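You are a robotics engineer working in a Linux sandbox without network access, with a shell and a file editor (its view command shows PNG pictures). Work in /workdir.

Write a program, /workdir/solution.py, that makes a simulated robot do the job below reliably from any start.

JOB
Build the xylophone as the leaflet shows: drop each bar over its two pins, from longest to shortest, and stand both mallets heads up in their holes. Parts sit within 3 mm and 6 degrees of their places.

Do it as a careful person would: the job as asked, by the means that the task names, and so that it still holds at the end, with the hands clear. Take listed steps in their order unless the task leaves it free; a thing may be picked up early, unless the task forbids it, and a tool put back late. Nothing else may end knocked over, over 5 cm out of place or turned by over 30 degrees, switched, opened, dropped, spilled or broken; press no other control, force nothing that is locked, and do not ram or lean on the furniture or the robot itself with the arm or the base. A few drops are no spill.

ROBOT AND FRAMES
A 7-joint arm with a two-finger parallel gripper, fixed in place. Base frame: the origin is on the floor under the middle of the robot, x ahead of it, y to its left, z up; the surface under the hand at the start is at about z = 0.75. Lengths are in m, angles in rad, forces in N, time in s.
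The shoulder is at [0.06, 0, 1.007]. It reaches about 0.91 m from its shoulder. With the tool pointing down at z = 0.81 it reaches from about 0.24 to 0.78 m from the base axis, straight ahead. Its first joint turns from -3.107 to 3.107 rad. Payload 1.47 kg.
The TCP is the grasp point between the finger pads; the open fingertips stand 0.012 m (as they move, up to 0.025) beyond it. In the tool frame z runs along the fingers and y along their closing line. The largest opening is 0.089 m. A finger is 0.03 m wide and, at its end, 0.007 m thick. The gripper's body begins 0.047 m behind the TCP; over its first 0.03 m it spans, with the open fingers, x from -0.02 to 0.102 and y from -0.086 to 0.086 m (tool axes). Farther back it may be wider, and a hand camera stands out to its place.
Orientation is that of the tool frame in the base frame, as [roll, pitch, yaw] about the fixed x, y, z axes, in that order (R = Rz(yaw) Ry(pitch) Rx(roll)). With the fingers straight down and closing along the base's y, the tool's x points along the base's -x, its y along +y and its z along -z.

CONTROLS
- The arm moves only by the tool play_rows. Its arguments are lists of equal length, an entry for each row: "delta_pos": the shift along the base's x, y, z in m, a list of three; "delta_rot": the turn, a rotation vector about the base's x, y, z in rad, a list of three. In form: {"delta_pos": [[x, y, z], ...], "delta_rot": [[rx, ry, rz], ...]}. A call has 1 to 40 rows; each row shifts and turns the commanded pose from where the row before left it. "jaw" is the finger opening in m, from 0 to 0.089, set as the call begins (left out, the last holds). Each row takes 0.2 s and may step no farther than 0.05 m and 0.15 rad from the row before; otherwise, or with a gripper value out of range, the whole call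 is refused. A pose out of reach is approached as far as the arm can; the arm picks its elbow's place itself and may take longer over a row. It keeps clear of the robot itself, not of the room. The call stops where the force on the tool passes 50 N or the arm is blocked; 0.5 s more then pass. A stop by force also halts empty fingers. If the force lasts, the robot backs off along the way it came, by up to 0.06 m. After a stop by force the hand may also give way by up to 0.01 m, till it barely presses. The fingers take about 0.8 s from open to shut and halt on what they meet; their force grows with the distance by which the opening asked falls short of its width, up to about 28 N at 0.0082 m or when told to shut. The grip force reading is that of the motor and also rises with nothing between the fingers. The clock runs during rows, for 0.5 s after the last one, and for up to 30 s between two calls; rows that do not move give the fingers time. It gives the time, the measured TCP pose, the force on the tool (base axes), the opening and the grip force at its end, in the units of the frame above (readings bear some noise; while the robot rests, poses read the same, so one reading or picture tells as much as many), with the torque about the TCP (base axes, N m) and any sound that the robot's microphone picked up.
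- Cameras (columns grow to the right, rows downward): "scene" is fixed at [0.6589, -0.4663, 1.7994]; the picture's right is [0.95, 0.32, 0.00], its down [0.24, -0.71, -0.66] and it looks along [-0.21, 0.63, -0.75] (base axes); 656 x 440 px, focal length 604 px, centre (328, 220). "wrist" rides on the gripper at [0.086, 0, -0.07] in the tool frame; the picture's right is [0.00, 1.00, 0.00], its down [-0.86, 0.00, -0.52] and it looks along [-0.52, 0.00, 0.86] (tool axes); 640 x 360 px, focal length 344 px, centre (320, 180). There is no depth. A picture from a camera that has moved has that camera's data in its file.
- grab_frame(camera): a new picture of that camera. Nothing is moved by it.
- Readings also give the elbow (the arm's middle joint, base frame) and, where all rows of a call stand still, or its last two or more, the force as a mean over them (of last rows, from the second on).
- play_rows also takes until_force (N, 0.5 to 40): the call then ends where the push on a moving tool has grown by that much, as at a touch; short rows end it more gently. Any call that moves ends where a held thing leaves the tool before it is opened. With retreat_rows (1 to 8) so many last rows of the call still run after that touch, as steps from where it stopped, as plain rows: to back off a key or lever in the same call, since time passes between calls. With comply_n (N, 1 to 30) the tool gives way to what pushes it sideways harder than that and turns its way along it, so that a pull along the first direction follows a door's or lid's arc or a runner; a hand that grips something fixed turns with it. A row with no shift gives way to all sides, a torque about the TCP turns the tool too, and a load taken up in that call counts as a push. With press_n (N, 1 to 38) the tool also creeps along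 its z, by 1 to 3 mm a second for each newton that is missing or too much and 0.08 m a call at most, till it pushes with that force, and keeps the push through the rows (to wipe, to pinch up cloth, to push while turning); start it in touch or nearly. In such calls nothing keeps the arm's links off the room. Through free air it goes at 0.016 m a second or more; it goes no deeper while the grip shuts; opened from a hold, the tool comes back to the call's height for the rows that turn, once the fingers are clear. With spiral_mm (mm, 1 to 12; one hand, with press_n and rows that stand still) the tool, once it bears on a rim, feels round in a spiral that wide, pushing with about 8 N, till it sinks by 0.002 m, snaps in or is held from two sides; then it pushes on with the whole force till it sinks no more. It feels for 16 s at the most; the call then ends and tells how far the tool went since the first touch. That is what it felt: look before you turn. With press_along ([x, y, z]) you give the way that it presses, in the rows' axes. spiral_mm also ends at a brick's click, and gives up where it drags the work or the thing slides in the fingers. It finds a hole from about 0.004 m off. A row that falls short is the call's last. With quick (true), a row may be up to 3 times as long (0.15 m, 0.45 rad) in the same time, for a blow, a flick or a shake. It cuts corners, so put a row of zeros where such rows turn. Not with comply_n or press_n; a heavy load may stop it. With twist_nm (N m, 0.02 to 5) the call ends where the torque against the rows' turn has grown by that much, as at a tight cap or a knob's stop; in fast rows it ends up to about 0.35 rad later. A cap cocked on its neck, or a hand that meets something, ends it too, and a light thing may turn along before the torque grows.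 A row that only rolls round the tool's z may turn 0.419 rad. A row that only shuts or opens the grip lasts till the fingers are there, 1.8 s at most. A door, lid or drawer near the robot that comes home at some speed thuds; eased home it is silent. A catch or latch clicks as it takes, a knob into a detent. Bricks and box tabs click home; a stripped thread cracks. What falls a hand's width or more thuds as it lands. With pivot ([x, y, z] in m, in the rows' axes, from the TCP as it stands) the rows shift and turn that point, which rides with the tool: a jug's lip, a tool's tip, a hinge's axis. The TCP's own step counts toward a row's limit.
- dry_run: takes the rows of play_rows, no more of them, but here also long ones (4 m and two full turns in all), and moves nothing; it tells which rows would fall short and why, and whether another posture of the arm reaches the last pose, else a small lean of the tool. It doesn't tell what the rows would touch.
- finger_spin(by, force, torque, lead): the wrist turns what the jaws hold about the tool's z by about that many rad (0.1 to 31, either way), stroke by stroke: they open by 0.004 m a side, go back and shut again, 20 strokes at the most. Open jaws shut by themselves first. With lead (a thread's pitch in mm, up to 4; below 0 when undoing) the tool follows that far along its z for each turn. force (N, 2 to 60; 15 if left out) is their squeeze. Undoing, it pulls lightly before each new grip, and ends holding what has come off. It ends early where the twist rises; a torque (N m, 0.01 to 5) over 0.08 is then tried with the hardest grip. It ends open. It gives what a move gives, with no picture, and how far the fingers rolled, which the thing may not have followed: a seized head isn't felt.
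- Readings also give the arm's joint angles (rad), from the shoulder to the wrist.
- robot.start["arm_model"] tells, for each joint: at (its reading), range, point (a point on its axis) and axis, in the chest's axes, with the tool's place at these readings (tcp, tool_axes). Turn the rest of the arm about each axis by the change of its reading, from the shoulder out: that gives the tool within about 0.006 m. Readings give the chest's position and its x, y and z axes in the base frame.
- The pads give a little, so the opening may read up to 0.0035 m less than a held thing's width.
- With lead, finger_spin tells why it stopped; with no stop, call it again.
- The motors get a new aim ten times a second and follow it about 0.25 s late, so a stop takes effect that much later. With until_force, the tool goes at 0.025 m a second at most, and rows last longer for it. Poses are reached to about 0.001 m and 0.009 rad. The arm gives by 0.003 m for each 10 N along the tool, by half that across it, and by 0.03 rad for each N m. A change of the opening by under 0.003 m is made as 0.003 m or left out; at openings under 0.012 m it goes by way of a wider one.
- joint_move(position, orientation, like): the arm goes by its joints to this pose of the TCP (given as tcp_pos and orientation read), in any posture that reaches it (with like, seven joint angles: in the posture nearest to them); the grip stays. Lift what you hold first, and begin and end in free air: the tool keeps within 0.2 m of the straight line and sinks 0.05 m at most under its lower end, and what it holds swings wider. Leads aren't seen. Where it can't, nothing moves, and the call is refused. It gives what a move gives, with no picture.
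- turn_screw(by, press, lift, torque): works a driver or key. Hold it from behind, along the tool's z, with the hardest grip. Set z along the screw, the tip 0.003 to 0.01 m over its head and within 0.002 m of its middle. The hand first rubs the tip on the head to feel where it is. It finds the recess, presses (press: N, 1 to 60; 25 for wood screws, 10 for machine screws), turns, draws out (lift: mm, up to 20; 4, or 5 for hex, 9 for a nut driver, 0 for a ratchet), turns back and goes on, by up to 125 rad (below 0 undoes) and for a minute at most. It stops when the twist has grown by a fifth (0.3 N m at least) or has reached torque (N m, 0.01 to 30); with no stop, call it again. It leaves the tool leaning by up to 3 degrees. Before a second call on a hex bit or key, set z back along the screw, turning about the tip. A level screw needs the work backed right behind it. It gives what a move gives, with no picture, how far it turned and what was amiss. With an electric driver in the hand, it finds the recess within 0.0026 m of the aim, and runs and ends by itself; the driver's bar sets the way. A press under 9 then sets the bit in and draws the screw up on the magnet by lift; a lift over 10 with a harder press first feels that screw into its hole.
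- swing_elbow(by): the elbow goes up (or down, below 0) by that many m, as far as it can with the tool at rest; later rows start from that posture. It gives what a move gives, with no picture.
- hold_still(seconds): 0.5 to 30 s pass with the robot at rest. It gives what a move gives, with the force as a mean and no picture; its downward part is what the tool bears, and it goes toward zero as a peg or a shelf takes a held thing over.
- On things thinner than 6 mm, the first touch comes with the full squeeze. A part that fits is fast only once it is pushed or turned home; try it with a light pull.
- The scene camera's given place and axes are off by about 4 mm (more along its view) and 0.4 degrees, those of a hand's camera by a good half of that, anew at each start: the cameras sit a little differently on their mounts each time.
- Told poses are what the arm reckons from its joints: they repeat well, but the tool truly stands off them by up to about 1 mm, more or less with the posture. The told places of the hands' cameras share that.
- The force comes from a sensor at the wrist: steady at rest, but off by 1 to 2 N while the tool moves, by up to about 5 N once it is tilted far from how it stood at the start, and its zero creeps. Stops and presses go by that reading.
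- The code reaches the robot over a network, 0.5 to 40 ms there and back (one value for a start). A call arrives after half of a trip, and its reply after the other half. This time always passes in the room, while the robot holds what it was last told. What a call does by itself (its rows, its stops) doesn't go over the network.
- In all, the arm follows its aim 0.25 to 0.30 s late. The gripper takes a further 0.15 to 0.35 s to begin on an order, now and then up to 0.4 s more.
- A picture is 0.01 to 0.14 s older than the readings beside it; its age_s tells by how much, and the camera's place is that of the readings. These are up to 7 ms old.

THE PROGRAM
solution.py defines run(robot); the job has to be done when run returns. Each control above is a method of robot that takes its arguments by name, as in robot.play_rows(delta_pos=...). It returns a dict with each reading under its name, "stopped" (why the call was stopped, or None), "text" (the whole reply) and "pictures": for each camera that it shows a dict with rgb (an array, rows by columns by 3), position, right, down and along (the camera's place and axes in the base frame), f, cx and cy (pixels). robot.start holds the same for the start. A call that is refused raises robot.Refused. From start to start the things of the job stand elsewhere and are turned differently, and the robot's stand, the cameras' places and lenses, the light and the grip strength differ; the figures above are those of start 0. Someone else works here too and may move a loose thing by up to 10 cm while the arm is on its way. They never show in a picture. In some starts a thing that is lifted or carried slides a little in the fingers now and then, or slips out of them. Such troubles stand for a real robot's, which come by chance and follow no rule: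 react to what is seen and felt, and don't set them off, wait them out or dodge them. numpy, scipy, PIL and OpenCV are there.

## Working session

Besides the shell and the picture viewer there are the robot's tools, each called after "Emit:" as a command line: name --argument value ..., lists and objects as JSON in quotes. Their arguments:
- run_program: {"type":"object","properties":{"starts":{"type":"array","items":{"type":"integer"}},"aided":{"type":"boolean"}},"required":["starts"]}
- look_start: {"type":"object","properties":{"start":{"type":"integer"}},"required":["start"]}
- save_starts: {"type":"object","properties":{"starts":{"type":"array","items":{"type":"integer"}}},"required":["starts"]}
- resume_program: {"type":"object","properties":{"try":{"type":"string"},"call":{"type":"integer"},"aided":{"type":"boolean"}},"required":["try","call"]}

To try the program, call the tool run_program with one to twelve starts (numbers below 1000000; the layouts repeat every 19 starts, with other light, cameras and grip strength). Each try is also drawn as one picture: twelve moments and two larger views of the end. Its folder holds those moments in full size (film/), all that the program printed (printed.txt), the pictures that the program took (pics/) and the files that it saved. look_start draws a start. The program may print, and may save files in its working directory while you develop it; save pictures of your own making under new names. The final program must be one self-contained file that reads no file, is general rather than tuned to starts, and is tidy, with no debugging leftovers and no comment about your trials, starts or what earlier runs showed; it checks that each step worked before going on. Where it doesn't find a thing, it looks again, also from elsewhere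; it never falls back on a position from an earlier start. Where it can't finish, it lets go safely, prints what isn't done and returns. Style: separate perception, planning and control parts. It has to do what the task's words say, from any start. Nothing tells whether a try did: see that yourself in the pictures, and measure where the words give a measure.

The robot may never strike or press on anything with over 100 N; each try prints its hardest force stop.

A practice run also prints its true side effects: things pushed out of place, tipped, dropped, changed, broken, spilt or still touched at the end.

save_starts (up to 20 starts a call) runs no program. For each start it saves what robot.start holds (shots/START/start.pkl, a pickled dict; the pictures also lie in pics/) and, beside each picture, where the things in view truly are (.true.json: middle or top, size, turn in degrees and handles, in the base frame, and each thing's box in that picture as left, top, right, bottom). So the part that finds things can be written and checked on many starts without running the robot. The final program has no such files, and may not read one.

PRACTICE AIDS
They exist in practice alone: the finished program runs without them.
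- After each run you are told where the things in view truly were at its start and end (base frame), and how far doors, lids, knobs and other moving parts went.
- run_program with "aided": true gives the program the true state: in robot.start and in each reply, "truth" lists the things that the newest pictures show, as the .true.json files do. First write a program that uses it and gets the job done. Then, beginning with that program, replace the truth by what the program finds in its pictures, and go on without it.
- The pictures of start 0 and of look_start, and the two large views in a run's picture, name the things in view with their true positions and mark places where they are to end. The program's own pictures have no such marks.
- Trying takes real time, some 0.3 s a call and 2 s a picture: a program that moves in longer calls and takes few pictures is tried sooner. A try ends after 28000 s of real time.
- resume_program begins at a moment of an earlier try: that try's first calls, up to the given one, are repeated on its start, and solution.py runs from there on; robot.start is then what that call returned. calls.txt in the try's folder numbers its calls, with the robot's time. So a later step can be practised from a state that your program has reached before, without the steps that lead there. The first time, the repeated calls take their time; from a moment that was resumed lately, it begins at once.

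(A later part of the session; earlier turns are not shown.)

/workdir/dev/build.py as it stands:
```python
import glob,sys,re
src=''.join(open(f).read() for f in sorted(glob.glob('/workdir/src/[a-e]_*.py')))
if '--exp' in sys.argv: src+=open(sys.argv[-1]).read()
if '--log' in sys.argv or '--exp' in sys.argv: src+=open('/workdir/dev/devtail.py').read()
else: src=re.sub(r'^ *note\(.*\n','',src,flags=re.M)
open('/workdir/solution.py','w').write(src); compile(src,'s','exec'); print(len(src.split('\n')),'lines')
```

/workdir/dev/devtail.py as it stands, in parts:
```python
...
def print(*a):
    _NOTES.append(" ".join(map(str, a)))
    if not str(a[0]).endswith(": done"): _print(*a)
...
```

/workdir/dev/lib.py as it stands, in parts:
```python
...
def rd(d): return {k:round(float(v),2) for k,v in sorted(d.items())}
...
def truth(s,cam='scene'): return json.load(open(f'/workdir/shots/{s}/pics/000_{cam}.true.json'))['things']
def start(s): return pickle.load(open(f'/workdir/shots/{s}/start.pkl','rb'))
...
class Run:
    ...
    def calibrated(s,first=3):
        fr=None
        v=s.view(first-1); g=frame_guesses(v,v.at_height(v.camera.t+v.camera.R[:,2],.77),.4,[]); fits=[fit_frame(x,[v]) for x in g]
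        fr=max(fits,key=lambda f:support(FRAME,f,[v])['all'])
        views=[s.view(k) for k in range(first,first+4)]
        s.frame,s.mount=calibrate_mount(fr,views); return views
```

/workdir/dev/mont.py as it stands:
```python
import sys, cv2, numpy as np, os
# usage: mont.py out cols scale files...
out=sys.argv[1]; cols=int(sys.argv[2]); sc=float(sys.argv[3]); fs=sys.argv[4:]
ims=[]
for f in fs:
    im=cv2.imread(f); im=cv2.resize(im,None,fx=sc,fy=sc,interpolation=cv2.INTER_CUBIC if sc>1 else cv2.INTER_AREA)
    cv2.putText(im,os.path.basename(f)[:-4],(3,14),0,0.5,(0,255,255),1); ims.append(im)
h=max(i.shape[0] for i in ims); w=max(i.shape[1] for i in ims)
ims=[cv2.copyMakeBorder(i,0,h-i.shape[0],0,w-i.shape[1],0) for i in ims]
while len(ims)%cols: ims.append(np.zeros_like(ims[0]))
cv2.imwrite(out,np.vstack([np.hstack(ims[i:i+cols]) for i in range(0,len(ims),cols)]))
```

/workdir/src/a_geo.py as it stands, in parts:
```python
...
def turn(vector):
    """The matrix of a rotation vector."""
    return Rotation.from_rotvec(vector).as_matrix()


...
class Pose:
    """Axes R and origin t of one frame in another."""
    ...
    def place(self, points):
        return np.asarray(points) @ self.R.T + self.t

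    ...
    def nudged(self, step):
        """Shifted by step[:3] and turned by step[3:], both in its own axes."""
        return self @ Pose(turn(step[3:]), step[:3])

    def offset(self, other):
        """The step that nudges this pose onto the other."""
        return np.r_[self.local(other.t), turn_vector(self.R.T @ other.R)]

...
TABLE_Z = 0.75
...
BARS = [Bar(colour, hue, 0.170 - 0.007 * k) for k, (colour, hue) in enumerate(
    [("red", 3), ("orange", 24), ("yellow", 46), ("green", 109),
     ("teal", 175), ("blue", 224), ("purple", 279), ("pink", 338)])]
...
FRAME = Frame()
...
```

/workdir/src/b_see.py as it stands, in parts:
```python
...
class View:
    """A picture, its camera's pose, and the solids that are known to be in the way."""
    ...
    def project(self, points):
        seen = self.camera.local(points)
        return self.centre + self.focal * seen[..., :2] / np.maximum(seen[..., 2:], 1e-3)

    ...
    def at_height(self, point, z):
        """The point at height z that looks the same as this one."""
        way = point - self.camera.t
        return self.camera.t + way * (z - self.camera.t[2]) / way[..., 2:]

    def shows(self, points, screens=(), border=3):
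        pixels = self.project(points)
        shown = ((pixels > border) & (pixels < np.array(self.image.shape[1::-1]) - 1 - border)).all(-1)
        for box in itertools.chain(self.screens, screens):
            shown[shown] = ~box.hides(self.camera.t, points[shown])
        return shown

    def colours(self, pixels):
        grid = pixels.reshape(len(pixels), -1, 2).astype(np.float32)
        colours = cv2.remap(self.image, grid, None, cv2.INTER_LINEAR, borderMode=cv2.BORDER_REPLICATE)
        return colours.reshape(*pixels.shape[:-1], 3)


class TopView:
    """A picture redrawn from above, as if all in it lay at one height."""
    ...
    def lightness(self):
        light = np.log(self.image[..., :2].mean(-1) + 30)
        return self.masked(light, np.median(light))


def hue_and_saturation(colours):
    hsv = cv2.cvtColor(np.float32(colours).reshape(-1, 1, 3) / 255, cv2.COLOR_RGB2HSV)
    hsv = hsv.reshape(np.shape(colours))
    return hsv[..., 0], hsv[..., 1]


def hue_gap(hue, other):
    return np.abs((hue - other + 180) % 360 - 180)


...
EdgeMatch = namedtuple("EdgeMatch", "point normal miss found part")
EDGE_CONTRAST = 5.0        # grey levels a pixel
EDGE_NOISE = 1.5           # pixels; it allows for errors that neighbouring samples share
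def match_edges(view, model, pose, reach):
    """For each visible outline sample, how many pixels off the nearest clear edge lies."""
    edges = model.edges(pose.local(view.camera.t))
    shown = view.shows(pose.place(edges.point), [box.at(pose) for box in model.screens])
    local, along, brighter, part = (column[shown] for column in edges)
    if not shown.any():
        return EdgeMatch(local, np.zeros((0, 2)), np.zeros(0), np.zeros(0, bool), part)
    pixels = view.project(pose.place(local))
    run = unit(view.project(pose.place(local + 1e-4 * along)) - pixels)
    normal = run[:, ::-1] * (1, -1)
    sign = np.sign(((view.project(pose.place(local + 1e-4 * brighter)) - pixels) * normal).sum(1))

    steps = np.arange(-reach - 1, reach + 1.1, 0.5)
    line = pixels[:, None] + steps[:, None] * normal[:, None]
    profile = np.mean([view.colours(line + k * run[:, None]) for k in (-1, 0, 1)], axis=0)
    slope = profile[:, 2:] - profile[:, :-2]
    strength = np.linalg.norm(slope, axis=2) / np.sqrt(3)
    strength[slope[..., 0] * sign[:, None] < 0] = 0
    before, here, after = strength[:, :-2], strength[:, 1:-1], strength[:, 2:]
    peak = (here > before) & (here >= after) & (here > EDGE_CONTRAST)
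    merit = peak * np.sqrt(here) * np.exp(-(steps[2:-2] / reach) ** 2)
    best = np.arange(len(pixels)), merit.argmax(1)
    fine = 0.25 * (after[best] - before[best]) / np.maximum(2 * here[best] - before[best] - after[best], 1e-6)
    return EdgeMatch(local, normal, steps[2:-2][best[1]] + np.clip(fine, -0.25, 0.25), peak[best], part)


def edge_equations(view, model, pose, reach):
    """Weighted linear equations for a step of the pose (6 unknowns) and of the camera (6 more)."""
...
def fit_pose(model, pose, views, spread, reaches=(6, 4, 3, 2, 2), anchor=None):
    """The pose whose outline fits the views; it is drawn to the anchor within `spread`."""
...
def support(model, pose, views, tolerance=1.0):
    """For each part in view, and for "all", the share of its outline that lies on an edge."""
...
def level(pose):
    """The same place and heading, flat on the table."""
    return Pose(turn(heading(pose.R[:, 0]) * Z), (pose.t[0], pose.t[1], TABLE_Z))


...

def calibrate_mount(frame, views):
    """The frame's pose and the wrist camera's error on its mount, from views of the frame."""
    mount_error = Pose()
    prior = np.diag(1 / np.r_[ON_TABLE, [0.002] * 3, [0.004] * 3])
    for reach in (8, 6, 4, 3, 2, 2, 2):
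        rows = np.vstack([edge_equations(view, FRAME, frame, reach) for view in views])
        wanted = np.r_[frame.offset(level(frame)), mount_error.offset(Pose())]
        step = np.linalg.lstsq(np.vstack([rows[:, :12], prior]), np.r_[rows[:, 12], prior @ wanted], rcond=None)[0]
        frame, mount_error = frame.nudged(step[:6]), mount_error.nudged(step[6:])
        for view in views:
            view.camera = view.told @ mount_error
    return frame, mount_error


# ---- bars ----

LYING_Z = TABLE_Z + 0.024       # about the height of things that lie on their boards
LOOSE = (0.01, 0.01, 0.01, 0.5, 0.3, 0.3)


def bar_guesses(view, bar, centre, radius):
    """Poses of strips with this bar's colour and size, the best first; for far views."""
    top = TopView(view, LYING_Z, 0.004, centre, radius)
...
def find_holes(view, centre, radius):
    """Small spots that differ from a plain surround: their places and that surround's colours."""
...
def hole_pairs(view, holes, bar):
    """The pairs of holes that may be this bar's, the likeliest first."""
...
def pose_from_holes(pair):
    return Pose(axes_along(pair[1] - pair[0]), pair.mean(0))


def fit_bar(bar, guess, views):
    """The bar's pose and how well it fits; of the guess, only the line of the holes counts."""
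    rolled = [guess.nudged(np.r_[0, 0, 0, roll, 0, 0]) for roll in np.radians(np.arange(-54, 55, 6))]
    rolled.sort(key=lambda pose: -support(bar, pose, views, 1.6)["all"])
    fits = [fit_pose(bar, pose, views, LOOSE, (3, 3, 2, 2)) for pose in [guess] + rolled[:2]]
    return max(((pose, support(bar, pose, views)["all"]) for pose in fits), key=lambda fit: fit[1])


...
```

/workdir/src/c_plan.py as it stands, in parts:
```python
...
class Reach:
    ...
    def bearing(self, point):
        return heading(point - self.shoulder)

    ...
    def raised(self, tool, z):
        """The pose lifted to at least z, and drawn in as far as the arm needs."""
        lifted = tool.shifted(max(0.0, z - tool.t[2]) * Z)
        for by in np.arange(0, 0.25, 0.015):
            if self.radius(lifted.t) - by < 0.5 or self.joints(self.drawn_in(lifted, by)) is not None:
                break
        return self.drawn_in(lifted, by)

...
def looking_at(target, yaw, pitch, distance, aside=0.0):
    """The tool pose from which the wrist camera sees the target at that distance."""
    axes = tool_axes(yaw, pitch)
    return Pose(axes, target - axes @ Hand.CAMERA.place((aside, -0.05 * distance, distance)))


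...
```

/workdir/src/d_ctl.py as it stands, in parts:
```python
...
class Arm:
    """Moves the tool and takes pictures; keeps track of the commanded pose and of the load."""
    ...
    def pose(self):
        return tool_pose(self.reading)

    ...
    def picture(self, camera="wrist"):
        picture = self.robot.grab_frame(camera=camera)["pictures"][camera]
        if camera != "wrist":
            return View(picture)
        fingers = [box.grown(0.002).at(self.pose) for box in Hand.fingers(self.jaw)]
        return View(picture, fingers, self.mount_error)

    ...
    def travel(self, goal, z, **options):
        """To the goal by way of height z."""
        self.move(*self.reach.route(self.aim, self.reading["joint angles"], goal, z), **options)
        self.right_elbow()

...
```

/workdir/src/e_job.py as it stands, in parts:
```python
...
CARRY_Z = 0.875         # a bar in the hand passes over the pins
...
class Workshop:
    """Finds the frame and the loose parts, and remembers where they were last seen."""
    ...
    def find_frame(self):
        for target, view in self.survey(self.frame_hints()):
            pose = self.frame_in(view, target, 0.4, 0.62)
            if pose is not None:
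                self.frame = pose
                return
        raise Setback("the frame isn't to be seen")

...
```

View /tmp/c.png

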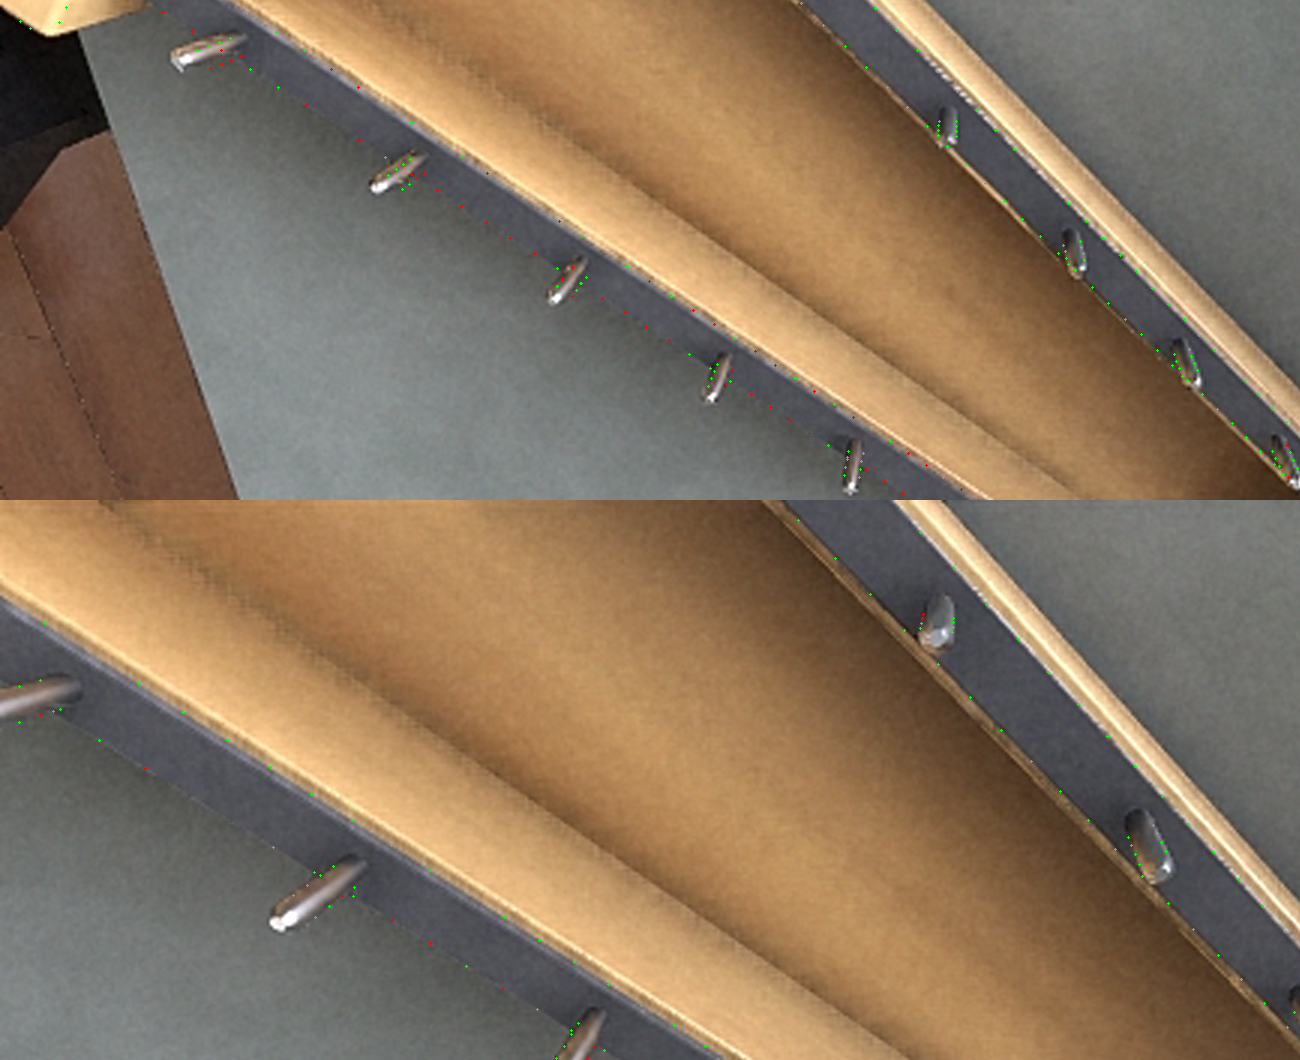

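```bash
cd /workdir; python3 - <<'E'
s=open('src/b_see.py').read()
old=s[s.index('def calibrate_mount'):s.index('# ---- bars ----')]
new='''def calibrate_mount(frame, views):
    """The frame's pose and the wrist camera's error on its mount, from views of the frame.

    Each view also gets a small error of its own, as the arm stands a little off its readings.
    """
    spread = np.r_[0.02, 0.02, 0.0002, 0.001, 0.001, 0.1, [0.003] * 3, [0.004] * 3,
                   np.tile([0.0004] * 3 + [0.0015] * 3, len(views))]
    errors = [Pose()] * (1 + len(views))
    for reach in (8, 6, 4, 3, 2, 2, 2):
        blocks = [np.c_[np.diag(1 / spread),
                        np.r_[frame.offset(level(frame)), *(error.offset(Pose()) for error in errors)] / spread]]
        for own, view in zip(np.eye(len(views)), views):
            view.camera = view.told @ errors[0] @ errors[1 + own.argmax()]
            rows = edge_equations(view, FRAME, frame, reach)
            blocks.append(np.c_[rows[:, :12], np.kron(own, rows[:, 6:12]), rows[:, 12]])
        rows = np.vstack(blocks)
        steps = np.linalg.lstsq(rows[:, :-1], rows[:, -1], rcond=None)[0].reshape(-1, 6)
        frame, *errors = (pose.nudged(step) for pose, step in zip([frame] + errors, steps))
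    return frame, errors[0]


'''
s=s.replace(old,new)
s=s.replace('''    strength[slope[..., 0] * sign[:, None] < 0] = 0
''','''    if FELT_K:
        felt = part == "felt"
        strength[felt] = FELT_K * np.abs(slope[felt, :, 0] - slope[felt, :, 2])
    strength[slope[..., 0] * sign[:, None] < 0] = 0
''').replace('EDGE_CONTRAST = 5.0 ','FELT_K = 0\nEDGE_CONTRAST = 5.0 ')
open('src/b_see.py','w').write(s)
E
python3 --version; cat > /tmp/a.py <<'E'
exec(open('/workdir/dev/lib.py').read())
import re
for n in ('007_start0','008_start1','008_start2','008_start3','008_start4','008_start5','008_start6','008_start8','008_start10'):
  r=Run(n); txt=open(r.dir+'/printed.txt').read(); s=int(n.split('start')[1])
  T={t['name']:t for cam in('scene','wrist') for t in truth(s,cam)}
  for FELT_K in (0,1.0):
    vs=r.calibrated(); o=Pose().offset(r.mount); E=[]
    for p,c,x,y,z,yaw in re.findall(r'/p(\d+) grasp (\w+) bar \[(\S+) (\S+) (\S+) yaw (\S+)',txt):
        t=T[c+' bar']; 
        if t['tilt']>1 or np.hypot(float(x)-t['centre'][0],float(y)-t['centre'][1])>.004: continue
        bar=[b for b in BARS if b.name.startswith(c)][0]; g=Pose(turn(np.radians(float(yaw))*Z),(float(x),float(y),float(z)))
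        f=fit_pose(bar,g,[r.view(int(p)+k,r.mount) for k in(-1,0,1)],LOOSE); E.append(f.t-t['centre']-.006*Z)
    E=np.array(E).reshape(-1,3)*1e3
    print(n,FELT_K,np.round((r.frame.t-T['xylophone frame']['centre']+.032*Z)*1e3,1),'mount',np.round(o[:3]*1e3,1),np.round(np.degrees(o[3:]),2),[round(support(FRAME,r.frame,[v])['all'],2) for v in vs],'bars xy',np.round(np.sqrt((E[:,:2]**2).sum(1).mean()),1),'z',np.round(E[:,2],1))
E
python3 /tmp/a.py 2>&1 | grep -v -i warn
```

```text
Python 3.13.15
  print(n,FELT_K,np.round((r.frame.t-T['xylophone frame']['centre']+.032*Z)*1e3,1),'mount',np.round(o[:3]*1e3,1),np.round(np.degrees(o[3:]),2),[round(support(FRAME,r.frame,[v])['all'],2) for v in vs],'bars xy',np.round(np.sqrt((E[:,:2]**2).sum(1).mean()),1),'z',np.round(E[:,2],1))
  ret = ret.dtype.type(ret / rcount)
007_start0 0 [-0.1  0.  -0. ] mount [-0.7  1.2 -0.9] [0.1  0.09 0.09] [0.9, 0.92, 0.9, 0.86] bars xy 0.6 z [-0.1  0.4  0.3  0.2 -0.5  0.2  0.1  0.2]
007_start0 1.0 [ 0.   0.1 -0. ] mount [-0.6  1.2 -1. ] [0.1  0.08 0.05] [0.91, 0.87, 0.75, 0.83] bars xy 0.6 z [-0.   0.4  0.3  0.2 -0.4  0.3  0.1  0.2]
008_start1 0 [0.6 1.7 0.1] mount [ 0.  -2.1  4.7] [-0.43 -0.28 -0.01] [0.88, 0.88, 0.6, 0.5] bars xy 2.9 z [-1.  -1.2]
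008_start1 1.0 [0.5 1.5 0.1] mount [ 0.  -1.9  4.3] [-0.4  -0.34 -0.04] [0.82, 0.88, 0.74, 0.66] bars xy 2.8 z [-0.6 -0.8]
008_start2 0 [-1.6  1.4 -0.1] mount [0.8 0.8 2. ] [0.18 0.29 0.07] [0.93, 0.9, 0.77, 0.91] bars xy 0.9 z [-0.1 -0.4 -0.  -0.4 -0.2]
008_start2 1.0 [-1.5  1.4 -0.1] mount [0.6 1.3 1.7] [0.26 0.34 0.13] [0.93, 0.9, 0.72, 0.91] bars xy 0.9 z [ 0.3 -0.2 -0.1 -0.1  0.1]
008_start3 0 [-0.  -0.3  0. ] mount [-0.7 -0.6  5.6] [-0.06 -0.02 -0.01] [0.92, 0.92, 0.51, 0.97] bars xy nan z []
008_start3 1.0 [-0.1 -0.4  0. ] mount [-0.6 -0.4  5.5] [-0.03 -0.02  0.01] [0.92, 0.84, 0.38, 0.82] bars xy nan z []
008_start4 0 [ 0.8 -0.5 -0. ] mount [-1.8  0.6 -0. ] [ 0.08 -0.1  -0.02] [0.94, 0.85, 0.81, 0.93] bars xy 0.6 z [-0.3 -0.4 -0.6]
008_start4 1.0 [ 0.8 -0.4 -0.1] mount [-2.   1.1 -0.1] [ 0.17 -0.05 -0.01] [0.94, 0.83, 0.8, 0.79] bars xy 0.5 z [-0.1 -0.2 -0.5]
008_start5 0 [1.  0.3 0.1] mount [-1.3 -2.3 -0.3] [-0.1  -0.06  0.1 ] [0.98, 0.86, 0.75, 0.91] bars xy 1.5 z [ 4.5  1.2 -0.5  0.1  0.2 -0.2 -0.5  0.1 -1.3]
008_start5 1.0 [1.  0.4 0.1] mount [-1.2 -2.3 -0.2] [-0.08 -0.08  0.03] [0.98, 0.78, 0.63, 0.79] bars xy 1.6 z [ 4.2  1.1 -0.6 -0.2  0.2 -0.4 -0.6  0.1 -1.3]
008_start6 0 [ 0.1  0.1 -0.1] mount [-0.5  0.9 -3.9] [ 0.08  0.04 -0.06] [0.88, 0.91, 0.87, 0.84] bars xy 0.8 z [ 0.9 -0.9 -5.1 -2.3]
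008_start6 1.0 [ 0.2  0.4 -0.1] mount [-0.4  0.8 -4.7] [ 0.13  0.   -0.05] [0.87, 0.91, 0.87, 0.9] bars xy 0.9 z [ 1.2 -0.4 -4.4 -1.3]
008_start8 0 [-1.  -0.3 -0. ] mount [-0.2 -0.3 -1. ] [ 0.05 -0.04  0.04] [0.89, 0.9, 0.89, 0.9] bars xy 1.0 z [-0.1  0.  -0.9 -0.2  0.1  0.5]
008_start8 1.0 [-0.9 -0.2 -0. ] mount [-0.3  0.4 -1.5] [ 0.2  -0.04  0.07] [0.88, 0.93, 0.84, 0.89] bars xy 1.1 z [ 0.5  0.6 -0.6  0.4  0.6  1.1]
008_start10 0 [-1.4 -0.7  0. ] mount [ 2.2 -1.2  3.8] [ 0.25 -0.13 -0.23] [0.9, 0.71, 0.66, 0.81] bars xy 0.9 z [0.4 2.5 2.8]
008_start10 1.0 [-1.3 -0.5  0. ] mount [ 2.  -1.4  4.1] [ 0.24 -0.09 -0.09] [0.92, 0.7, 0.62, 0.75] bars xy 1.0 z [0.3 2.1 2.5]
```

```bash
cd /workdir; cat > dev/x2.py <<'E'

def run(robot):
    arm=Arm(robot); R=arm.reach; shop=Workshop(arm); shop.find_frame()
    target=shop.frame.place(0.045*Z)
    for swing, pitch, distance in ((0, 0.5, 0.26), (1.5, 0, 0.26), (1.5, 0, 0.17), (-1.5, 0, 0.26)):
        tool = looking_at(target, R.bearing(target) + swing, pitch, distance)
        arm.travel(R.raised(tool, CARRY_Z), 0.885)
        a=arm.picture(); robot.hold_still(seconds=0.6); b=arm.picture()
        g=[cv2.cvtColor(v.image.astype(np.uint8),cv2.COLOR_RGB2GRAY) for v in (a,b)]
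        p=cv2.goodFeaturesToTrack(g[0][:240],40,0.05,10); q=cv2.calcOpticalFlowPyrLK(g[0],g[1],p,None)[0]
        print('told',np.round(a.told.offset(b.told)*1e3,2),'flow px',np.round(np.median(np.linalg.norm(q-p,axis=-1)),2))
E
python3 dev/build.py --exp dev/x2.py
```

```text
1633 lines
```

Emit:
run_program --starts '[1]' --aided true

```text
start 1: the program ran to its end; ended at 29 s after 19 calls; force stops 0; side effects: none; picture: runs/010_start1/film.png
truly, at the start (base frame, m): xylophone frame middle [0.372, 0.37, 0.782], turned -57.0 degrees; red bar middle [0.171, 0.604, 0.771], turned -45.0 degrees; orange bar middle [0.604, 0.171, 0.771], turned -45.0 degrees; yellow bar middle [0.096, 0.679, 0.771], turned -45.0 degrees; green bar middle [0.754, 0.133, 0.764], turned -12.0 degrees; teal bar middle [0.208, 0.567, 0.771], turned -45.0 degrees; blue bar middle [0.567, 0.208, 0.771], turned -45.0 degrees; purple bar middle [0.133, 0.642, 0.771], turned -45.0 degrees; pink bar middle [0.642, 0.133, 0.771], turned -45.0 degrees; mallet middle [0.063, 0.539, 0.774], turned 45.0 degrees; mallet middle [0.534, 0.068, 0.774], turned 45.0 degrees
truly, at the end (base frame, m): xylophone frame middle [0.372, 0.37, 0.782], turned -57.0 degrees; red bar middle [0.171, 0.604, 0.771], turned -45.0 degrees; orange bar middle [0.604, 0.171, 0.771], turned -45.0 degrees; yellow bar middle [0.096, 0.679, 0.771], turned -45.0 degrees; teal bar middle [0.208, 0.567, 0.771], turned -45.0 degrees; blue bar middle [0.567, 0.208, 0.771], turned -45.0 degrees; purple bar middle [0.133, 0.642, 0.771], turned -45.0 degrees; pink bar middle [0.642, 0.133, 0.771], turned -45.0 degrees; mallet middle [0.063, 0.539, 0.774], turned 45.0 degrees; mallet middle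 [0.534, 0.068, 0.774], turned 45.0 degrees; bar board middle [0.603, 0.132, 0.762], turned -45.0 degrees; bar board middle [0.132, 0.603, 0.762], turned -45.0 degrees; xylophone leaflet middle [0.692, 0.655, 0.883], turned -49.0 degrees
told [-0.04 -0.36 -0.02 -1.79 -0.08 -0.08] flow px 1.48
told [ 0.14  0.12  0.07  0.28 -0.78  1.69] flow px 0.52
told [-0.07 -0.27  0.31 -0.31  0.02 -0.07] flow px 0.44
told [ 0.24  0.33  0.08  0.01 -0.36 -0.37] flow px 0.63
```

```bash
cd /workdir; python3 - <<'E'
s=open('src/b_see.py').read()
s=s.replace('''    if FELT_K:
        felt = part == "felt"
        strength[felt] = FELT_K * np.abs(slope[felt, :, 0] - slope[felt, :, 2])
''','').replace('FELT_K = 0\n','')
old=s[s.index('def calibrate_mount'):s.index('# ---- bars ----')]
new='''def fit_mount(frame, mount_error, views):
    """The frame's pose, the wrist camera's error on its mount, and how well they fit the views.

    At the end each view gets a small error of its own, as the arm stands a little off its readings.
    """
    errors = [mount_error] + [Pose()] * len(views)
    for reach, slack in ((8, 0.1), (6, 0.1), (4, 0.1), (3, 0.5), (2, 1), (2, 1), (2, 1)):
        spread = np.r_[0.02, 0.02, 0.0002, 0.001, 0.001, 0.1, [0.003] * 3, [0.004] * 3,
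                       slack * np.tile([0.0004] * 3 + [0.0015] * 3, len(views))]
        wanted = np.concatenate([frame.offset(level(frame))] + [error.offset(Pose()) for error in errors])
        blocks = [np.c_[np.diag(1 / spread), wanted / spread]]
        for view, own_error, own in zip(views, errors[1:], np.eye(len(views))):
            view.camera = view.told @ errors[0] @ own_error
            rows = edge_equations(view, FRAME, frame, reach)
            blocks.append(np.c_[rows[:, :12], np.kron(own, rows[:, 6:12]), rows[:, 12]])
        rows = np.vstack(blocks)
        steps = np.linalg.lstsq(rows[:, :-1], rows[:, -1], rcond=None)[0].reshape(-1, 6)
        frame, *errors = (pose.nudged(step) for pose, step in zip([frame] + errors, steps))
    return frame, errors[0], np.mean([support(FRAME, frame, [view], 0.7)["all"] for view in views])


def calibrate_mount(frame, views):
    """The best of the fits that begin with the camera at several depths on its mount."""
    return max((fit_mount(frame, Pose(t=depth * Z), views) for depth in np.arange(-0.006, 0.0061, 0.002)),
               key=lambda fit: fit[2])


'''
s=s.replace(old,new)
open('src/b_see.py','w').write(s)
s=open('dev/lib.py').read()
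s=s.replace("s.frame,s.mount=calibrate_mount(fr,views); return views","s.frame,s.mount,s.q=calibrate_mount(fr,views); return [s.view(k,s.mount) for k in range(first,first+4)]")
open('dev/lib.py','w').write(s)
E
sed -i 's/for FELT_K in (0,1.0)/for FELT_K in (0,)/; s/print(n,FELT_K,/print(n,round(r.q,2),/' /tmp/a.py; cp /tmp/a.py dev/t6.py; python3 -W ignore /tmp/a.py; cat > /tmp/b.py <<'E'
exec(open('/workdir/dev/lib.py').read())
r=Run('008_start2'); r.calibrated()
for p in range(123,132):
    v=r.view(p,r.mount); P=np.array([.133,.571,.777]); print(p,r.pics[p-1][0],v.shows(P[None]),v.project(P))
print(r.files[122:128])
r8=Run('008_start8'); print(r8.files[94:96],r8.files[152:154])
os.system(f'python3 dev/mont.py /tmp/m.png 2 1 {r.files[122]} {r.files[124]} {r8.files[94]} {r8.files[95]}')
E
python3 /tmp/b.py
```

```text
007_start0 0.86 [-0. -0. -0.] mount [-0.5  1.  -1. ] [0.07 0.08 0.07] [0.91, 0.92, 0.91, 0.87] bars xy 0.7 z [-0.1  0.4  0.3  0.2 -0.4  0.2  0.1  0.1]
008_start1 0.73 [0.5 1.  0. ] mount [-0.8 -0.   6. ] [-0.25 -0.19  0.05] [0.89, 0.93, 0.73, 0.53] bars xy 1.2 z [-1.8 -0.9]
008_start2 0.83 [-1.1  0.8 -0. ] mount [1.3 0.1 1.5] [0.08 0.26 0.03] [0.78, 0.87, 0.76, 0.76] bars xy 0.6 z [-0.1 -0.1  0.1 -0.4  0.1]
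008_start3 0.87 [-0.3 -0.2  0. ] mount [-1.  -0.5  6. ] [-0.04 -0.   -0.05] [0.93, 0.92, 0.81, 0.97] bars xy nan z []
008_start4 0.83 [ 0.8 -0.5 -0. ] mount [-1.8  0.6  0. ] [ 0.09 -0.09 -0.02] [0.8, 0.84, 0.69, 0.78] bars xy 0.5 z [-0.4 -0.4 -0.7]
008_start5 0.85 [0.9 0.7 0. ] mount [-1.9 -1.8 -0.2] [-0.04 -0.03  0.01] [0.74, 0.84, 0.87, 0.78] bars xy 1.3 z [ 4.2  1.4 -0.3  0.2  0.5 -0.2 -0.3  0.  -0.9]
008_start6 0.82 [-0.   0.6 -0. ] mount [-0.6 -0.7 -4.6] [-0.11  0.03 -0.02] [0.86, 0.9, 0.89, 0.79] bars xy 1.2 z [ 0.5 -1.1 -5.2 -1.1]
008_start8 0.85 [-1.2  0.1 -0. ] mount [ 0.  -1.1 -1.3] [-0.02 -0.08  0.  ] [0.85, 0.92, 0.89, 0.94] bars xy 0.6 z [-0.3 -0.  -1.  -0.3 -0.   0.3]
008_start10 0.69 [-1.7 -0.3 -0. ] mount [ 1.1 -0.8  6.5] [ 0.26  0.17 -0.09] [0.49, 0.61, 0.51, 0.81] bars xy 1.0 z [-0.6  0.4  0.8]
123 scene [ True] [203.1808 144.0153]
124 wrist [ True] [305.9134 145.901 ]
125 wrist [False] [ -5.3261 158.9688]
126 scene [ True] [203.1808 144.0153]
127 wrist [False] [-104.9662  499.971 ]
128 wrist [ True] [441.2484 137.2147]
129 wrist [False] [-131.5089  365.6144]
130 wrist [ True] [120.2054 239.7041]
131 wrist [False] [ 29.5515 344.7251]
['/workdir/runs/008_start2/pics/370_scene.png', '/workdir/runs/008_start2/pics/372_wrist.png', '/workdir/runs/008_start2/pics/374_wrist.png', '/workdir/runs/008_start2/pics/375_scene.png', '/workdir/runs/008_start2/pics/377_wrist.png', '/workdir/runs/008_start2/pics/379_wrist.png']
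['/workdir/runs/008_start8/pics/299_wrist.png', '/workdir/runs/008_start8/pics/301_wrist.png'] ['/workdir/runs/008_start8/pics/426_wrist.png', '/workdir/runs/008_start8/pics/427_scene.png']
```

View /tmp/m.png

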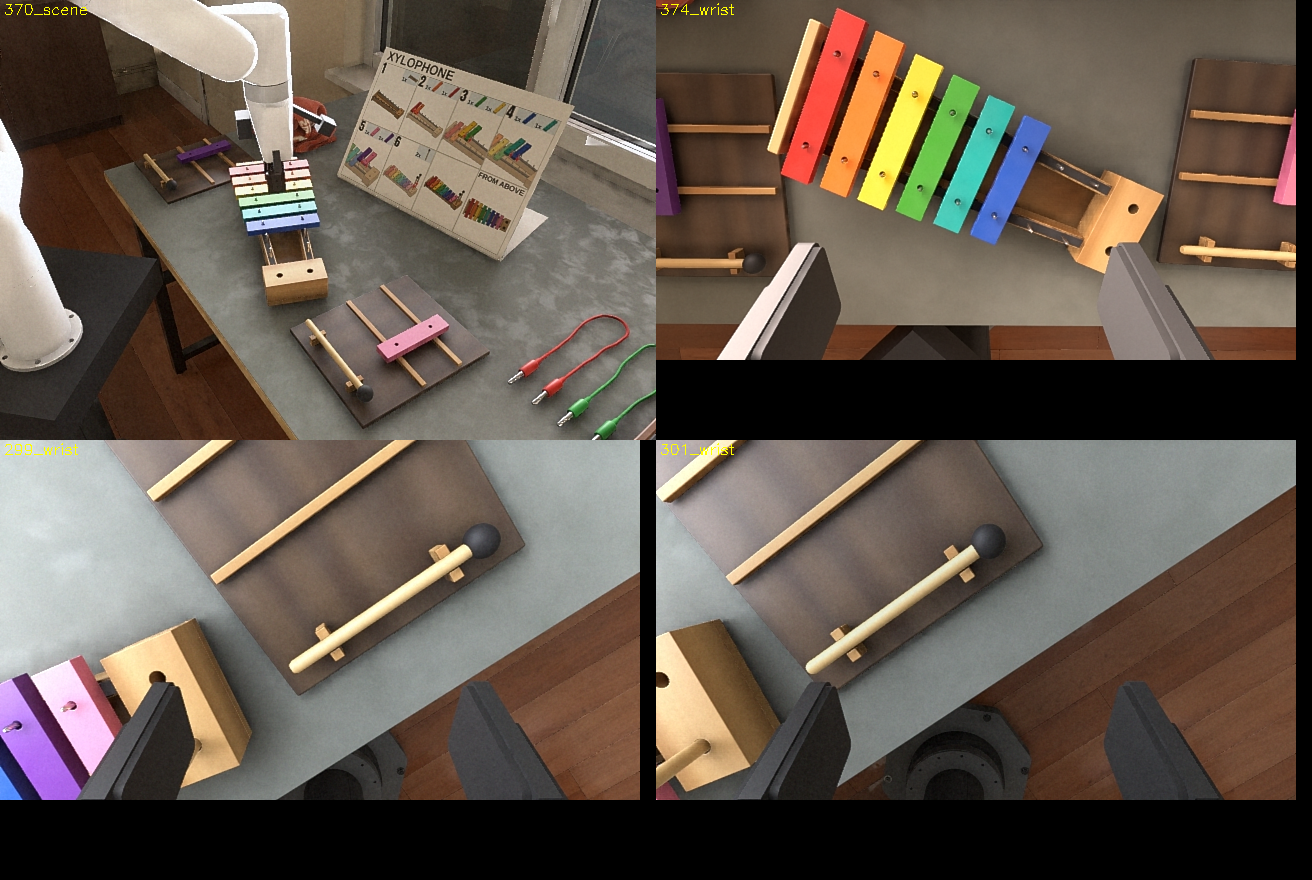

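```bash
cd /workdir; cat > /tmp/b.py <<'E'
exec(open('/workdir/dev/lib.py').read())
r=Run('008_start2'); r.calibrated(); bar=BARS[6]; ims=[]
for p in (124,128,130):
    v=r.view(p,r.mount); P=np.array([.133,.571,.777]); h=find_holes(v,P,.3)
    print(p,len(h),[(np.round(a[:2],3),np.round(c),round(float(hue_and_saturation(c)[0]))) for a,c in h if np.linalg.norm(a-P)<.07])
    for pair in hole_pairs(v,h,bar): print(pair.mean(0),fit_bar(bar,pose_from_holes(pair),[v])[1])
    c=v.project(P).astype(int); im=v.image[c[1]-70:c[1]+70,c[0]-70:c[0]+70,::-1].astype(np.uint8); ims.append(cv2.resize(im,None,fx=3,fy=3,interpolation=cv2.INTER_CUBIC))
cv2.imwrite('/tmp/c.png',np.hstack(ims))
E
python3 /tmp/b.py
```

```text
124 40 [(array([0.158, 0.596]), array([87., 46., 84.], dtype=float32), 304), (array([0.108, 0.546]), array([87., 45., 83.], dtype=float32), 306), (array([0.115, 0.527]), array([75., 46., 47.], dtype=float32), 358)]
128 40 [(array([0.159, 0.596]), array([91., 50., 87.], dtype=float32), 305), (array([0.109, 0.545]), array([97., 53., 93.], dtype=float32), 306)]
130 40 [(array([0.156, 0.597]), array([87., 49., 81.], dtype=float32), 310), (array([0.106, 0.546]), array([95., 56., 84.], dtype=float32), 316)]
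```

View /tmp/c.png

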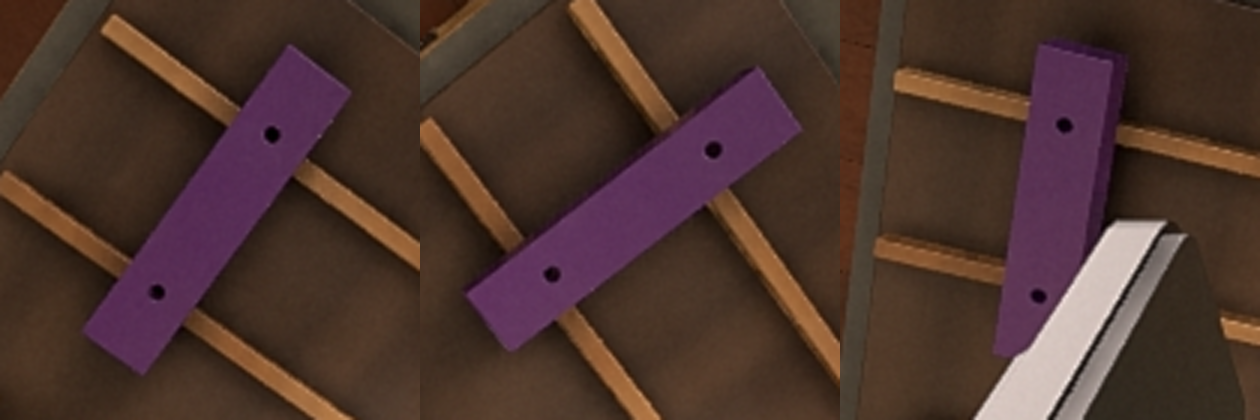

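```bash
cd /workdir; cat > /tmp/b.py <<'E'
exec(open('/workdir/dev/lib.py').read())
from collections import defaultdict
H=defaultdict(list)
def add(v,T,tag):
    for b in BARS:
        if b.name in T:
            P=np.array(T[b.name]['centre'])+.006*Z
            if v.shows(P[None]).all() and T[b.name]['tilt']<5:
                c=np.median(v.colours(v.project(P)+np.mgrid[-1:2,-1:2].reshape(2,-1).T),0); h,s=hue_and_saturation(c)
                if hue_gap(h,b.hue)<45 and s>.12: H[b.name,tag].append(float((h-b.hue+180)%360-180))
for s in range(38):
    for cam in('scene','wrist'): add(View(start(s)['pictures'][cam]),{t['name']:t for t in truth(s,cam)},cam)
for n in ('007_start0','008_start1','008_start2','008_start3','008_start4','008_start5','008_start6','008_start8','008_start10'):
    r=Run(n); s=int(n.split('start')[1]); T={t['name']:t for cam in('scene','wrist') for t in truth(s,cam)}
    for p in range(2,min(len(r.pics),30)):
        if r.pics[p-1][0]=='wrist': add(r.view(p),T,'wrist')
for b in BARS:
    print(b.name,b.hue,*[(t,len(H[b.name,t]),np.round(np.percentile(H[b.name,t],[0,5,50,95,100]))) for t in('scene','wrist')])
E
python3 /tmp/b.py; cat > /tmp/c.py <<'E'
exec(open('/workdir/dev/lib.py').read())
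from multiprocessing import Pool
def job(n):
    r=Run(n); r.calibrated(); s=int(n.split('start')[1]); T={t['name']:t for cam in('scene','wrist') for t in truth(s,cam)}; out=[]
    ps=[p for p in range(2,min(len(r.pics),60)) if r.pics[p-1][0]=='wrist' and r.pics[p-1][2]['tcp_pos'][2]>1.03][:7]
    for p in ps:
        v=r.view(p,r.mount); c=v.at_height(v.camera.t+v.camera.R[:,2],.77); holes=find_holes(v,c,.3)
        for b in BARS:
            for pair in hole_pairs(v,holes,b):
                pose,sh=fit_bar(b,pose_from_holes(pair),[v]); S=support(b,pose,[v])
                if sh>.5: out.append((np.linalg.norm((pose.t-T[b.name]['centre'])[:2])<.012,n,p,b.name,np.round(pose.t,3),round(np.degrees(pose.tilt)),rd(S)))
    return out
with Pool(4) as P: O=sum(P.map(job,['007_start0','008_start1','008_start2','008_start4','008_start5','008_start6','008_start8','008_start10']),[])
good=[o for o in O if o[0]]; print(len(good),'true; worst:')
for o in sorted(good,key=lambda o:min(o[-1].values()))[:8]: print(*o[1:])
print(len(O)-len(good),'false; best:')
for o in sorted([o for o in O if not o[0]],key=lambda o:-min(o[-1].values()))[:22]: print(*o[1:])
E
nproc; python3 /tmp/c.py
```

```text
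red bar 3 ('scene', 38, array([-33.,  -5.,   0.,   2.,   3.])) ('wrist', 83, array([-13.,  -1.,   2.,  25.,  28.]))
orange bar 24 ('scene', 38, array([-26.,  -8.,   0.,   5.,   5.])) ('wrist', 88, array([-8., -5.,  0.,  7., 10.]))
yellow bar 46 ('scene', 38, array([-18.,  -4.,  -1.,   6.,  12.])) ('wrist', 47, array([-8., -6., -2.,  2.,  2.]))
green bar 109 ('scene', 22, array([-21.,  -5.,  -0.,   7.,  12.])) ('wrist', 31, array([-4., -3.,  1.,  4.,  6.]))
teal bar 175 ('scene', 32, array([-15.,  -8.,   0.,   5.,   6.])) ('wrist', 97, array([-10.,  -9.,  -3.,   6.,  11.]))
blue bar 224 ('scene', 32, array([-3., -2.,  0.,  5., 19.])) ('wrist', 90, array([-3., -3., -1.,  5., 10.]))
purple bar 279 ('scene', 36, array([-13.,  -6.,   1.,  13.,  23.])) ('wrist', 58, array([-9., -8., 10., 32., 37.]))
pink bar 338 ('scene', 38, array([-35., -31.,   1.,  12.,  40.])) ('wrist', 71, array([-37., -20.,  -0.,  11.,  40.]))
2
124 true; worst:
007_start0 26 blue bar [0.532 0.243 0.779] 29 {'all': 0.97, 'end': 0.75, 'hole': 1.0, 'side': 0.98}
008_start5 8 yellow bar [0.106 0.756 0.782] 30 {'all': 0.96, 'end': 0.75, 'hole': 0.97, 'side': 0.97}
008_start2 30 pink bar [0.649 0.075 0.776] 1 {'all': 0.99, 'end': 0.83, 'hole': 1.0, 'side': 1.0}
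008_start5 15 orange bar [0.627 0.259 0.778] 7 {'all': 0.97, 'end': 1.0, 'hole': 0.9, 'side': 1.0}
008_start5 19 orange bar [0.627 0.258 0.777] 7 {'all': 0.97, 'end': 1.0, 'hole': 0.9, 'side': 1.0}
008_start5 19 pink bar [0.66  0.217 0.778] 1 {'all': 0.96, 'end': 1.0, 'hole': 0.9, 'side': 1.0}
007_start0 34 purple bar [0.117 0.685 0.775] 4 {'all': 0.97, 'end': 1.0, 'hole': 1.0, 'side': 0.95}
008_start8 12 purple bar [0.258 0.692 0.777] 2 {'all': 0.98, 'end': 1.0, 'hole': 0.95, 'side': 1.0}
94 false; best:
007_start0 15 red bar [0.567 0.205 0.765] 6 {'all': 1.0, 'end': 1.0, 'hole': 1.0, 'side': 1.0}
008_start2 19 red bar [0.611 0.116 0.764] 5 {'all': 1.0, 'end': 1.0, 'hole': 1.0, 'side': 1.0}
008_start6 15 red bar [0.674 0.169 0.764] 6 {'all': 1.0, 'end': 1.0, 'hole': 1.0, 'side': 1.0}
008_start6 28 orange bar [0.419 0.191 0.762] 5 {'all': 1.0, 'end': 1.0, 'hole': 1.0, 'side': 1.0}
008_start8 21 orange bar [0.596 0.319 0.785] 18 {'all': 1.0, 'end': 1.0, 'hole': 1.0, 'side': 1.0}
008_start2 8 orange bar [0.416 0.373 0.775] 64 {'all': 0.93, 'end': 0.89, 'hole': 0.97, 'side': 0.92}
008_start5 15 yellow bar [0.424 0.461 0.78 ] 56 {'all': 0.89, 'end': 1.0, 'hole': 1.0, 'side': 0.84}
008_start5 15 orange bar [0.416 0.506 0.776] 54 {'all': 0.85, 'end': 0.92, 'hole': 0.97, 'side': 0.79}
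008_start1 25 red bar [0.61  0.165 0.767] 4 {'all': 0.98, 'end': 0.75, 'hole': 1.0, 'side': 1.0}
008_start2 30 red bar [0.587 0.259 0.76 ] 6 {'all': 0.91, 'end': 0.75, 'hole': 0.78, 'side': 1.0}
008_start5 15 yellow bar [0.416 0.507 0.775] 54 {'all': 0.81, 'end': 0.92, 'hole': 0.95, 'side': 0.73}
008_start2 8 yellow bar [0.411 0.393 0.774] 60 {'all': 0.74, 'end': 0.72, 'hole': 0.93, 'side': 0.68}
007_start0 15 yellow bar [0.324 0.462 0.774] 56 {'all': 0.73, 'hole': 1.0, 'side': 0.62}
008_start8 9 orange bar [0.747 0.737 0.772] 34 {'all': 0.66, 'end': 0.72, 'hole': 0.75, 'side': 0.6}
008_start6 28 red bar [0.419 0.191 0.763] 9 {'all': 0.85, 'end': 0.58, 'hole': 0.65, 'side': 0.99}
008_start6 2 red bar [0.369 0.311 0.781] 43 {'all': 0.66, 'end': 0.83, 'hole': 0.57, 'side': 0.67}
008_start8 2 orange bar [0.386 0.39  0.784] 37 {'all': 0.66, 'end': 0.58, 'hole': 0.55, 'side': 0.71}
008_start10 23 red bar [0.257 0.351 0.773] 40 {'all': 0.57, 'end': 0.58, 'hole': 0.62, 'side': 0.54}
008_start10 2 orange bar [0.52  0.132 0.778] 77 {'all': 0.59, 'hole': 0.76, 'side': 0.53}
008_start1 2 orange bar [0.362 0.311 0.791] 38 {'all': 0.67, 'end': 0.5, 'hole': 0.72, 'side': 0.67}
008_start1 2 yellow bar [0.358 0.484 0.774] 4 {'all': 0.58, 'end': 0.5, 'hole': 0.72, 'side': 0.51}
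008_start1 25 orange bar [0.335 0.343 0.778] 39 {'all': 0.66, 'end': 0.5, 'hole': 0.68, 'side': 0.67}
```

```bash
cd /workdir; grep -h "moved\|slipped\|askew\|shut at\|met some" runs/008*/printed.txt | sort | uniq -c; grep -A16 "grasp green" runs/008_start2/printed.txt | grep -v measure| cut -c1-170 | head -16;  grep -A8 "grasp green\|grasp blue" runs/008_start8/printed.txt | grep "grasp\|grip\|held\|touch"| cut -c1-170; head -12 runs/008_start5/printed.txt | cut -c1-170; cat > /tmp/b.py <<'E'
exec(open('/workdir/dev/lib.py').read())
r=Run('008_start6'); r.calibrated()
p=[k for k in range(49,60) if r.pics[k-1][0]=='scene'][0]; view=r.view(p); near=np.array([.167,.679,.77])
top = TopView(view, TABLE_Z, 0.004, r.frame.t, 0.5)
image = cv2.GaussianBlur(top.image, None, 0.8)
tint = image / (image.sum(-1, keepdims=True) + 1)
grey = top.valid & (hue_and_saturation(image)[1] < 0.25) & (image.max(-1) > 50)
outline = cv2.morphologyEx(top.lightness(), cv2.MORPH_GRADIENT, np.ones((3, 3))) > 0.22
t2=np.abs(tint - np.median(tint[grey], axis=0)).sum(-1) > 0.07
im=np.hstack([top.image[::-1,:,::-1],255*np.stack([outline,t2,~top.valid],-1)[::-1]]).astype(np.uint8)
cv2.imwrite('/tmp/c.png',cv2.resize(im,None,fx=2,fy=2))
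E
python3 /tmp/b.py
```

```text
      1 orange bar: a finger met something
      2 orange bar: it sits askew in the fingers
      1 orange bar: it slipped out of the fingers
      2 putting down: it slipped out of the fingers
      2 yellow bar: a finger met something
      1 yellow bar: it has been moved
   #282/p109 grasp green bar [0.7314 0.0382 0.7712 yaw -118.5 pitch -4.2 roll -28.9] [55.6816, 20.414, 20.1033] 0.0417 [0.7233, 0.0136, 0.7863]
   #284/p110 pre mm[0.4, -0.6, -0.2] deg[-0.1, 0.1, -0.0] all=1.00 end=1.00 hole=1.00 side=1.00
   #287/p110 gripped 0.0287 mm[0.0, -0.4, 0.0] deg[10.2, 0.0, -0.1]
   #290/p111 held mm[0.6, -0.3, 0.5] deg[-0.0, 0.5, 0.9] all=0.97 hole=0.95 side=1.00
   #290/p111 track mm[0.3, 0.3, 0.2] deg[-0.0, 0.0, -0.1] all=0.78 felt=0.74 pin=0.85
   #291/p111 lowered 0.0001 [-0.0001, 0.0001, 0.0001] [-0.1, 0.6, -0.5]
   #295/p112 track mm[-0.3, 0.2, -0.6] deg[0.0, 0.0, -0.0] all=0.91 block=0.92 felt=0.92 pin=0.80 plate=1.00
green bar: done
   #299/p114 grasp teal bar [0.2085 0.4962 0.7751 yaw -135.1 pitch -0.0 roll -0.5] [-134.9819, 17.1647, -0.5531] 0.0400 [0.2337, 0.521, 0.7924]
   #301/p115 pre mm[0.0, -0.1, -0.0] deg[0.0, -0.2, 0.0] all=1.00 end=1.00 hole=1.00 side=1.00
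   #304/p115 gripped 0.0281 mm[0.0, 0.1, -0.0] deg[-0.3, -0.0, -0.1]
   #307/p116 held mm[0.2, 0.3, 0.1] deg[0.0, 0.5, 0.2] all=0.99 hole=0.97 side=1.00
   #307/p116 track mm[0.3, -0.1, 0.1] deg[-0.0, 0.1, 0.0] all=0.86 block=0.86 felt=0.82 pin=0.91
   #308/p116 lowered 0.0010 [0.0002, 0.0004, 0.001] [0.2, 0.1, -0.4]
   #312/p117 track mm[-0.2, -0.0, -0.5] deg[0.0, 0.0, 0.0] all=0.91 block=1.00 felt=0.90 pin=0.79 plate=1.00 socket=1.00
   #119/p49 grasp green bar [0.8384 0.1330 0.7668 yaw -141.0 pitch 1.8 roll -12.2] [31.9009, 28.3792, 13.8632] 0.0400 [0.8266, 0.1185, 0.7851]
   #124/p50 gripped 0.0281 mm[0.0, 0.5, -0.0] deg[-0.2, -0.0, -0.1]
   #127/p51 held mm[-1.0, 0.4, 0.1] deg[-0.0, -0.4, -0.0] all=0.99 end=1.00 hole=0.97 side=1.00
   #169/p63 grasp blue bar [0.7068 0.2830 0.7747 yaw -139.0 pitch 7.5 roll 0.4] [41.0608, 1.1344, -0.3774] 0.0400 [0.7005, 0.2777, 0.7919]
   #174/p64 gripped 0.0281 mm[0.0, 0.2, 0.0] deg[0.1, 0.0, -0.1]
   #177/p65 held mm[0.1, 0.2, -0.3] deg[0.0, -0.1, 0.1] all=1.00 end=1.00 hole=1.00 side=1.00
finding the frame: done
   #16/p9 measure red bar [[0.1852, 0.6832, 0.774]]
   #18/p10 measure red bar [[0.1808, 0.6841, 0.774], [0.1894, 0.6799, 0.774]]
   #18/p10 grasp red bar [0.1835 0.6850 0.7841 yaw -133.6 pitch -1.0 roll -1.9] [46.4466, 1.0079, 1.9438] 0.0400 [0.1782, 0.6787, 0.7979]
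   #20/p11 pre mm[0.3, -0.7, -1.1] deg[0.0, 1.0, -0.1] all=0.70 end=1.00 hole=0.68 side=0.70
   #23/p11 gripped 0.0280 mm[-0.0, 0.0, 0.0] deg[0.1, -0.0, 0.1]
   #26/p12 held mm[1.7, -0.3, -4.0] deg[0.0, -1.7, -0.3] all=0.91 hole=0.97 side=0.85
   #26/p12 track mm[0.7, 0.1, -0.6] deg[0.1, 0.3, 0.1] all=0.91 felt=0.96 pin=0.76 plate=0.95
   #27/p12 lowered 0.0016 [0.0004, -0.0003, 0.0016] [0.1, -0.1, 0.2]
   #31/p13 track mm[-0.3, 0.2, -0.4] deg[0.0, -0.0, -0.1] all=0.80 felt=0.97 pin=0.78 plate=0.51
red bar: done
   #37/p16 measure orange bar [[0.6255, 0.2577, 0.774], [0.6136, 0.264, 0.774], [0.6297, 0.243, 0.774]]
```

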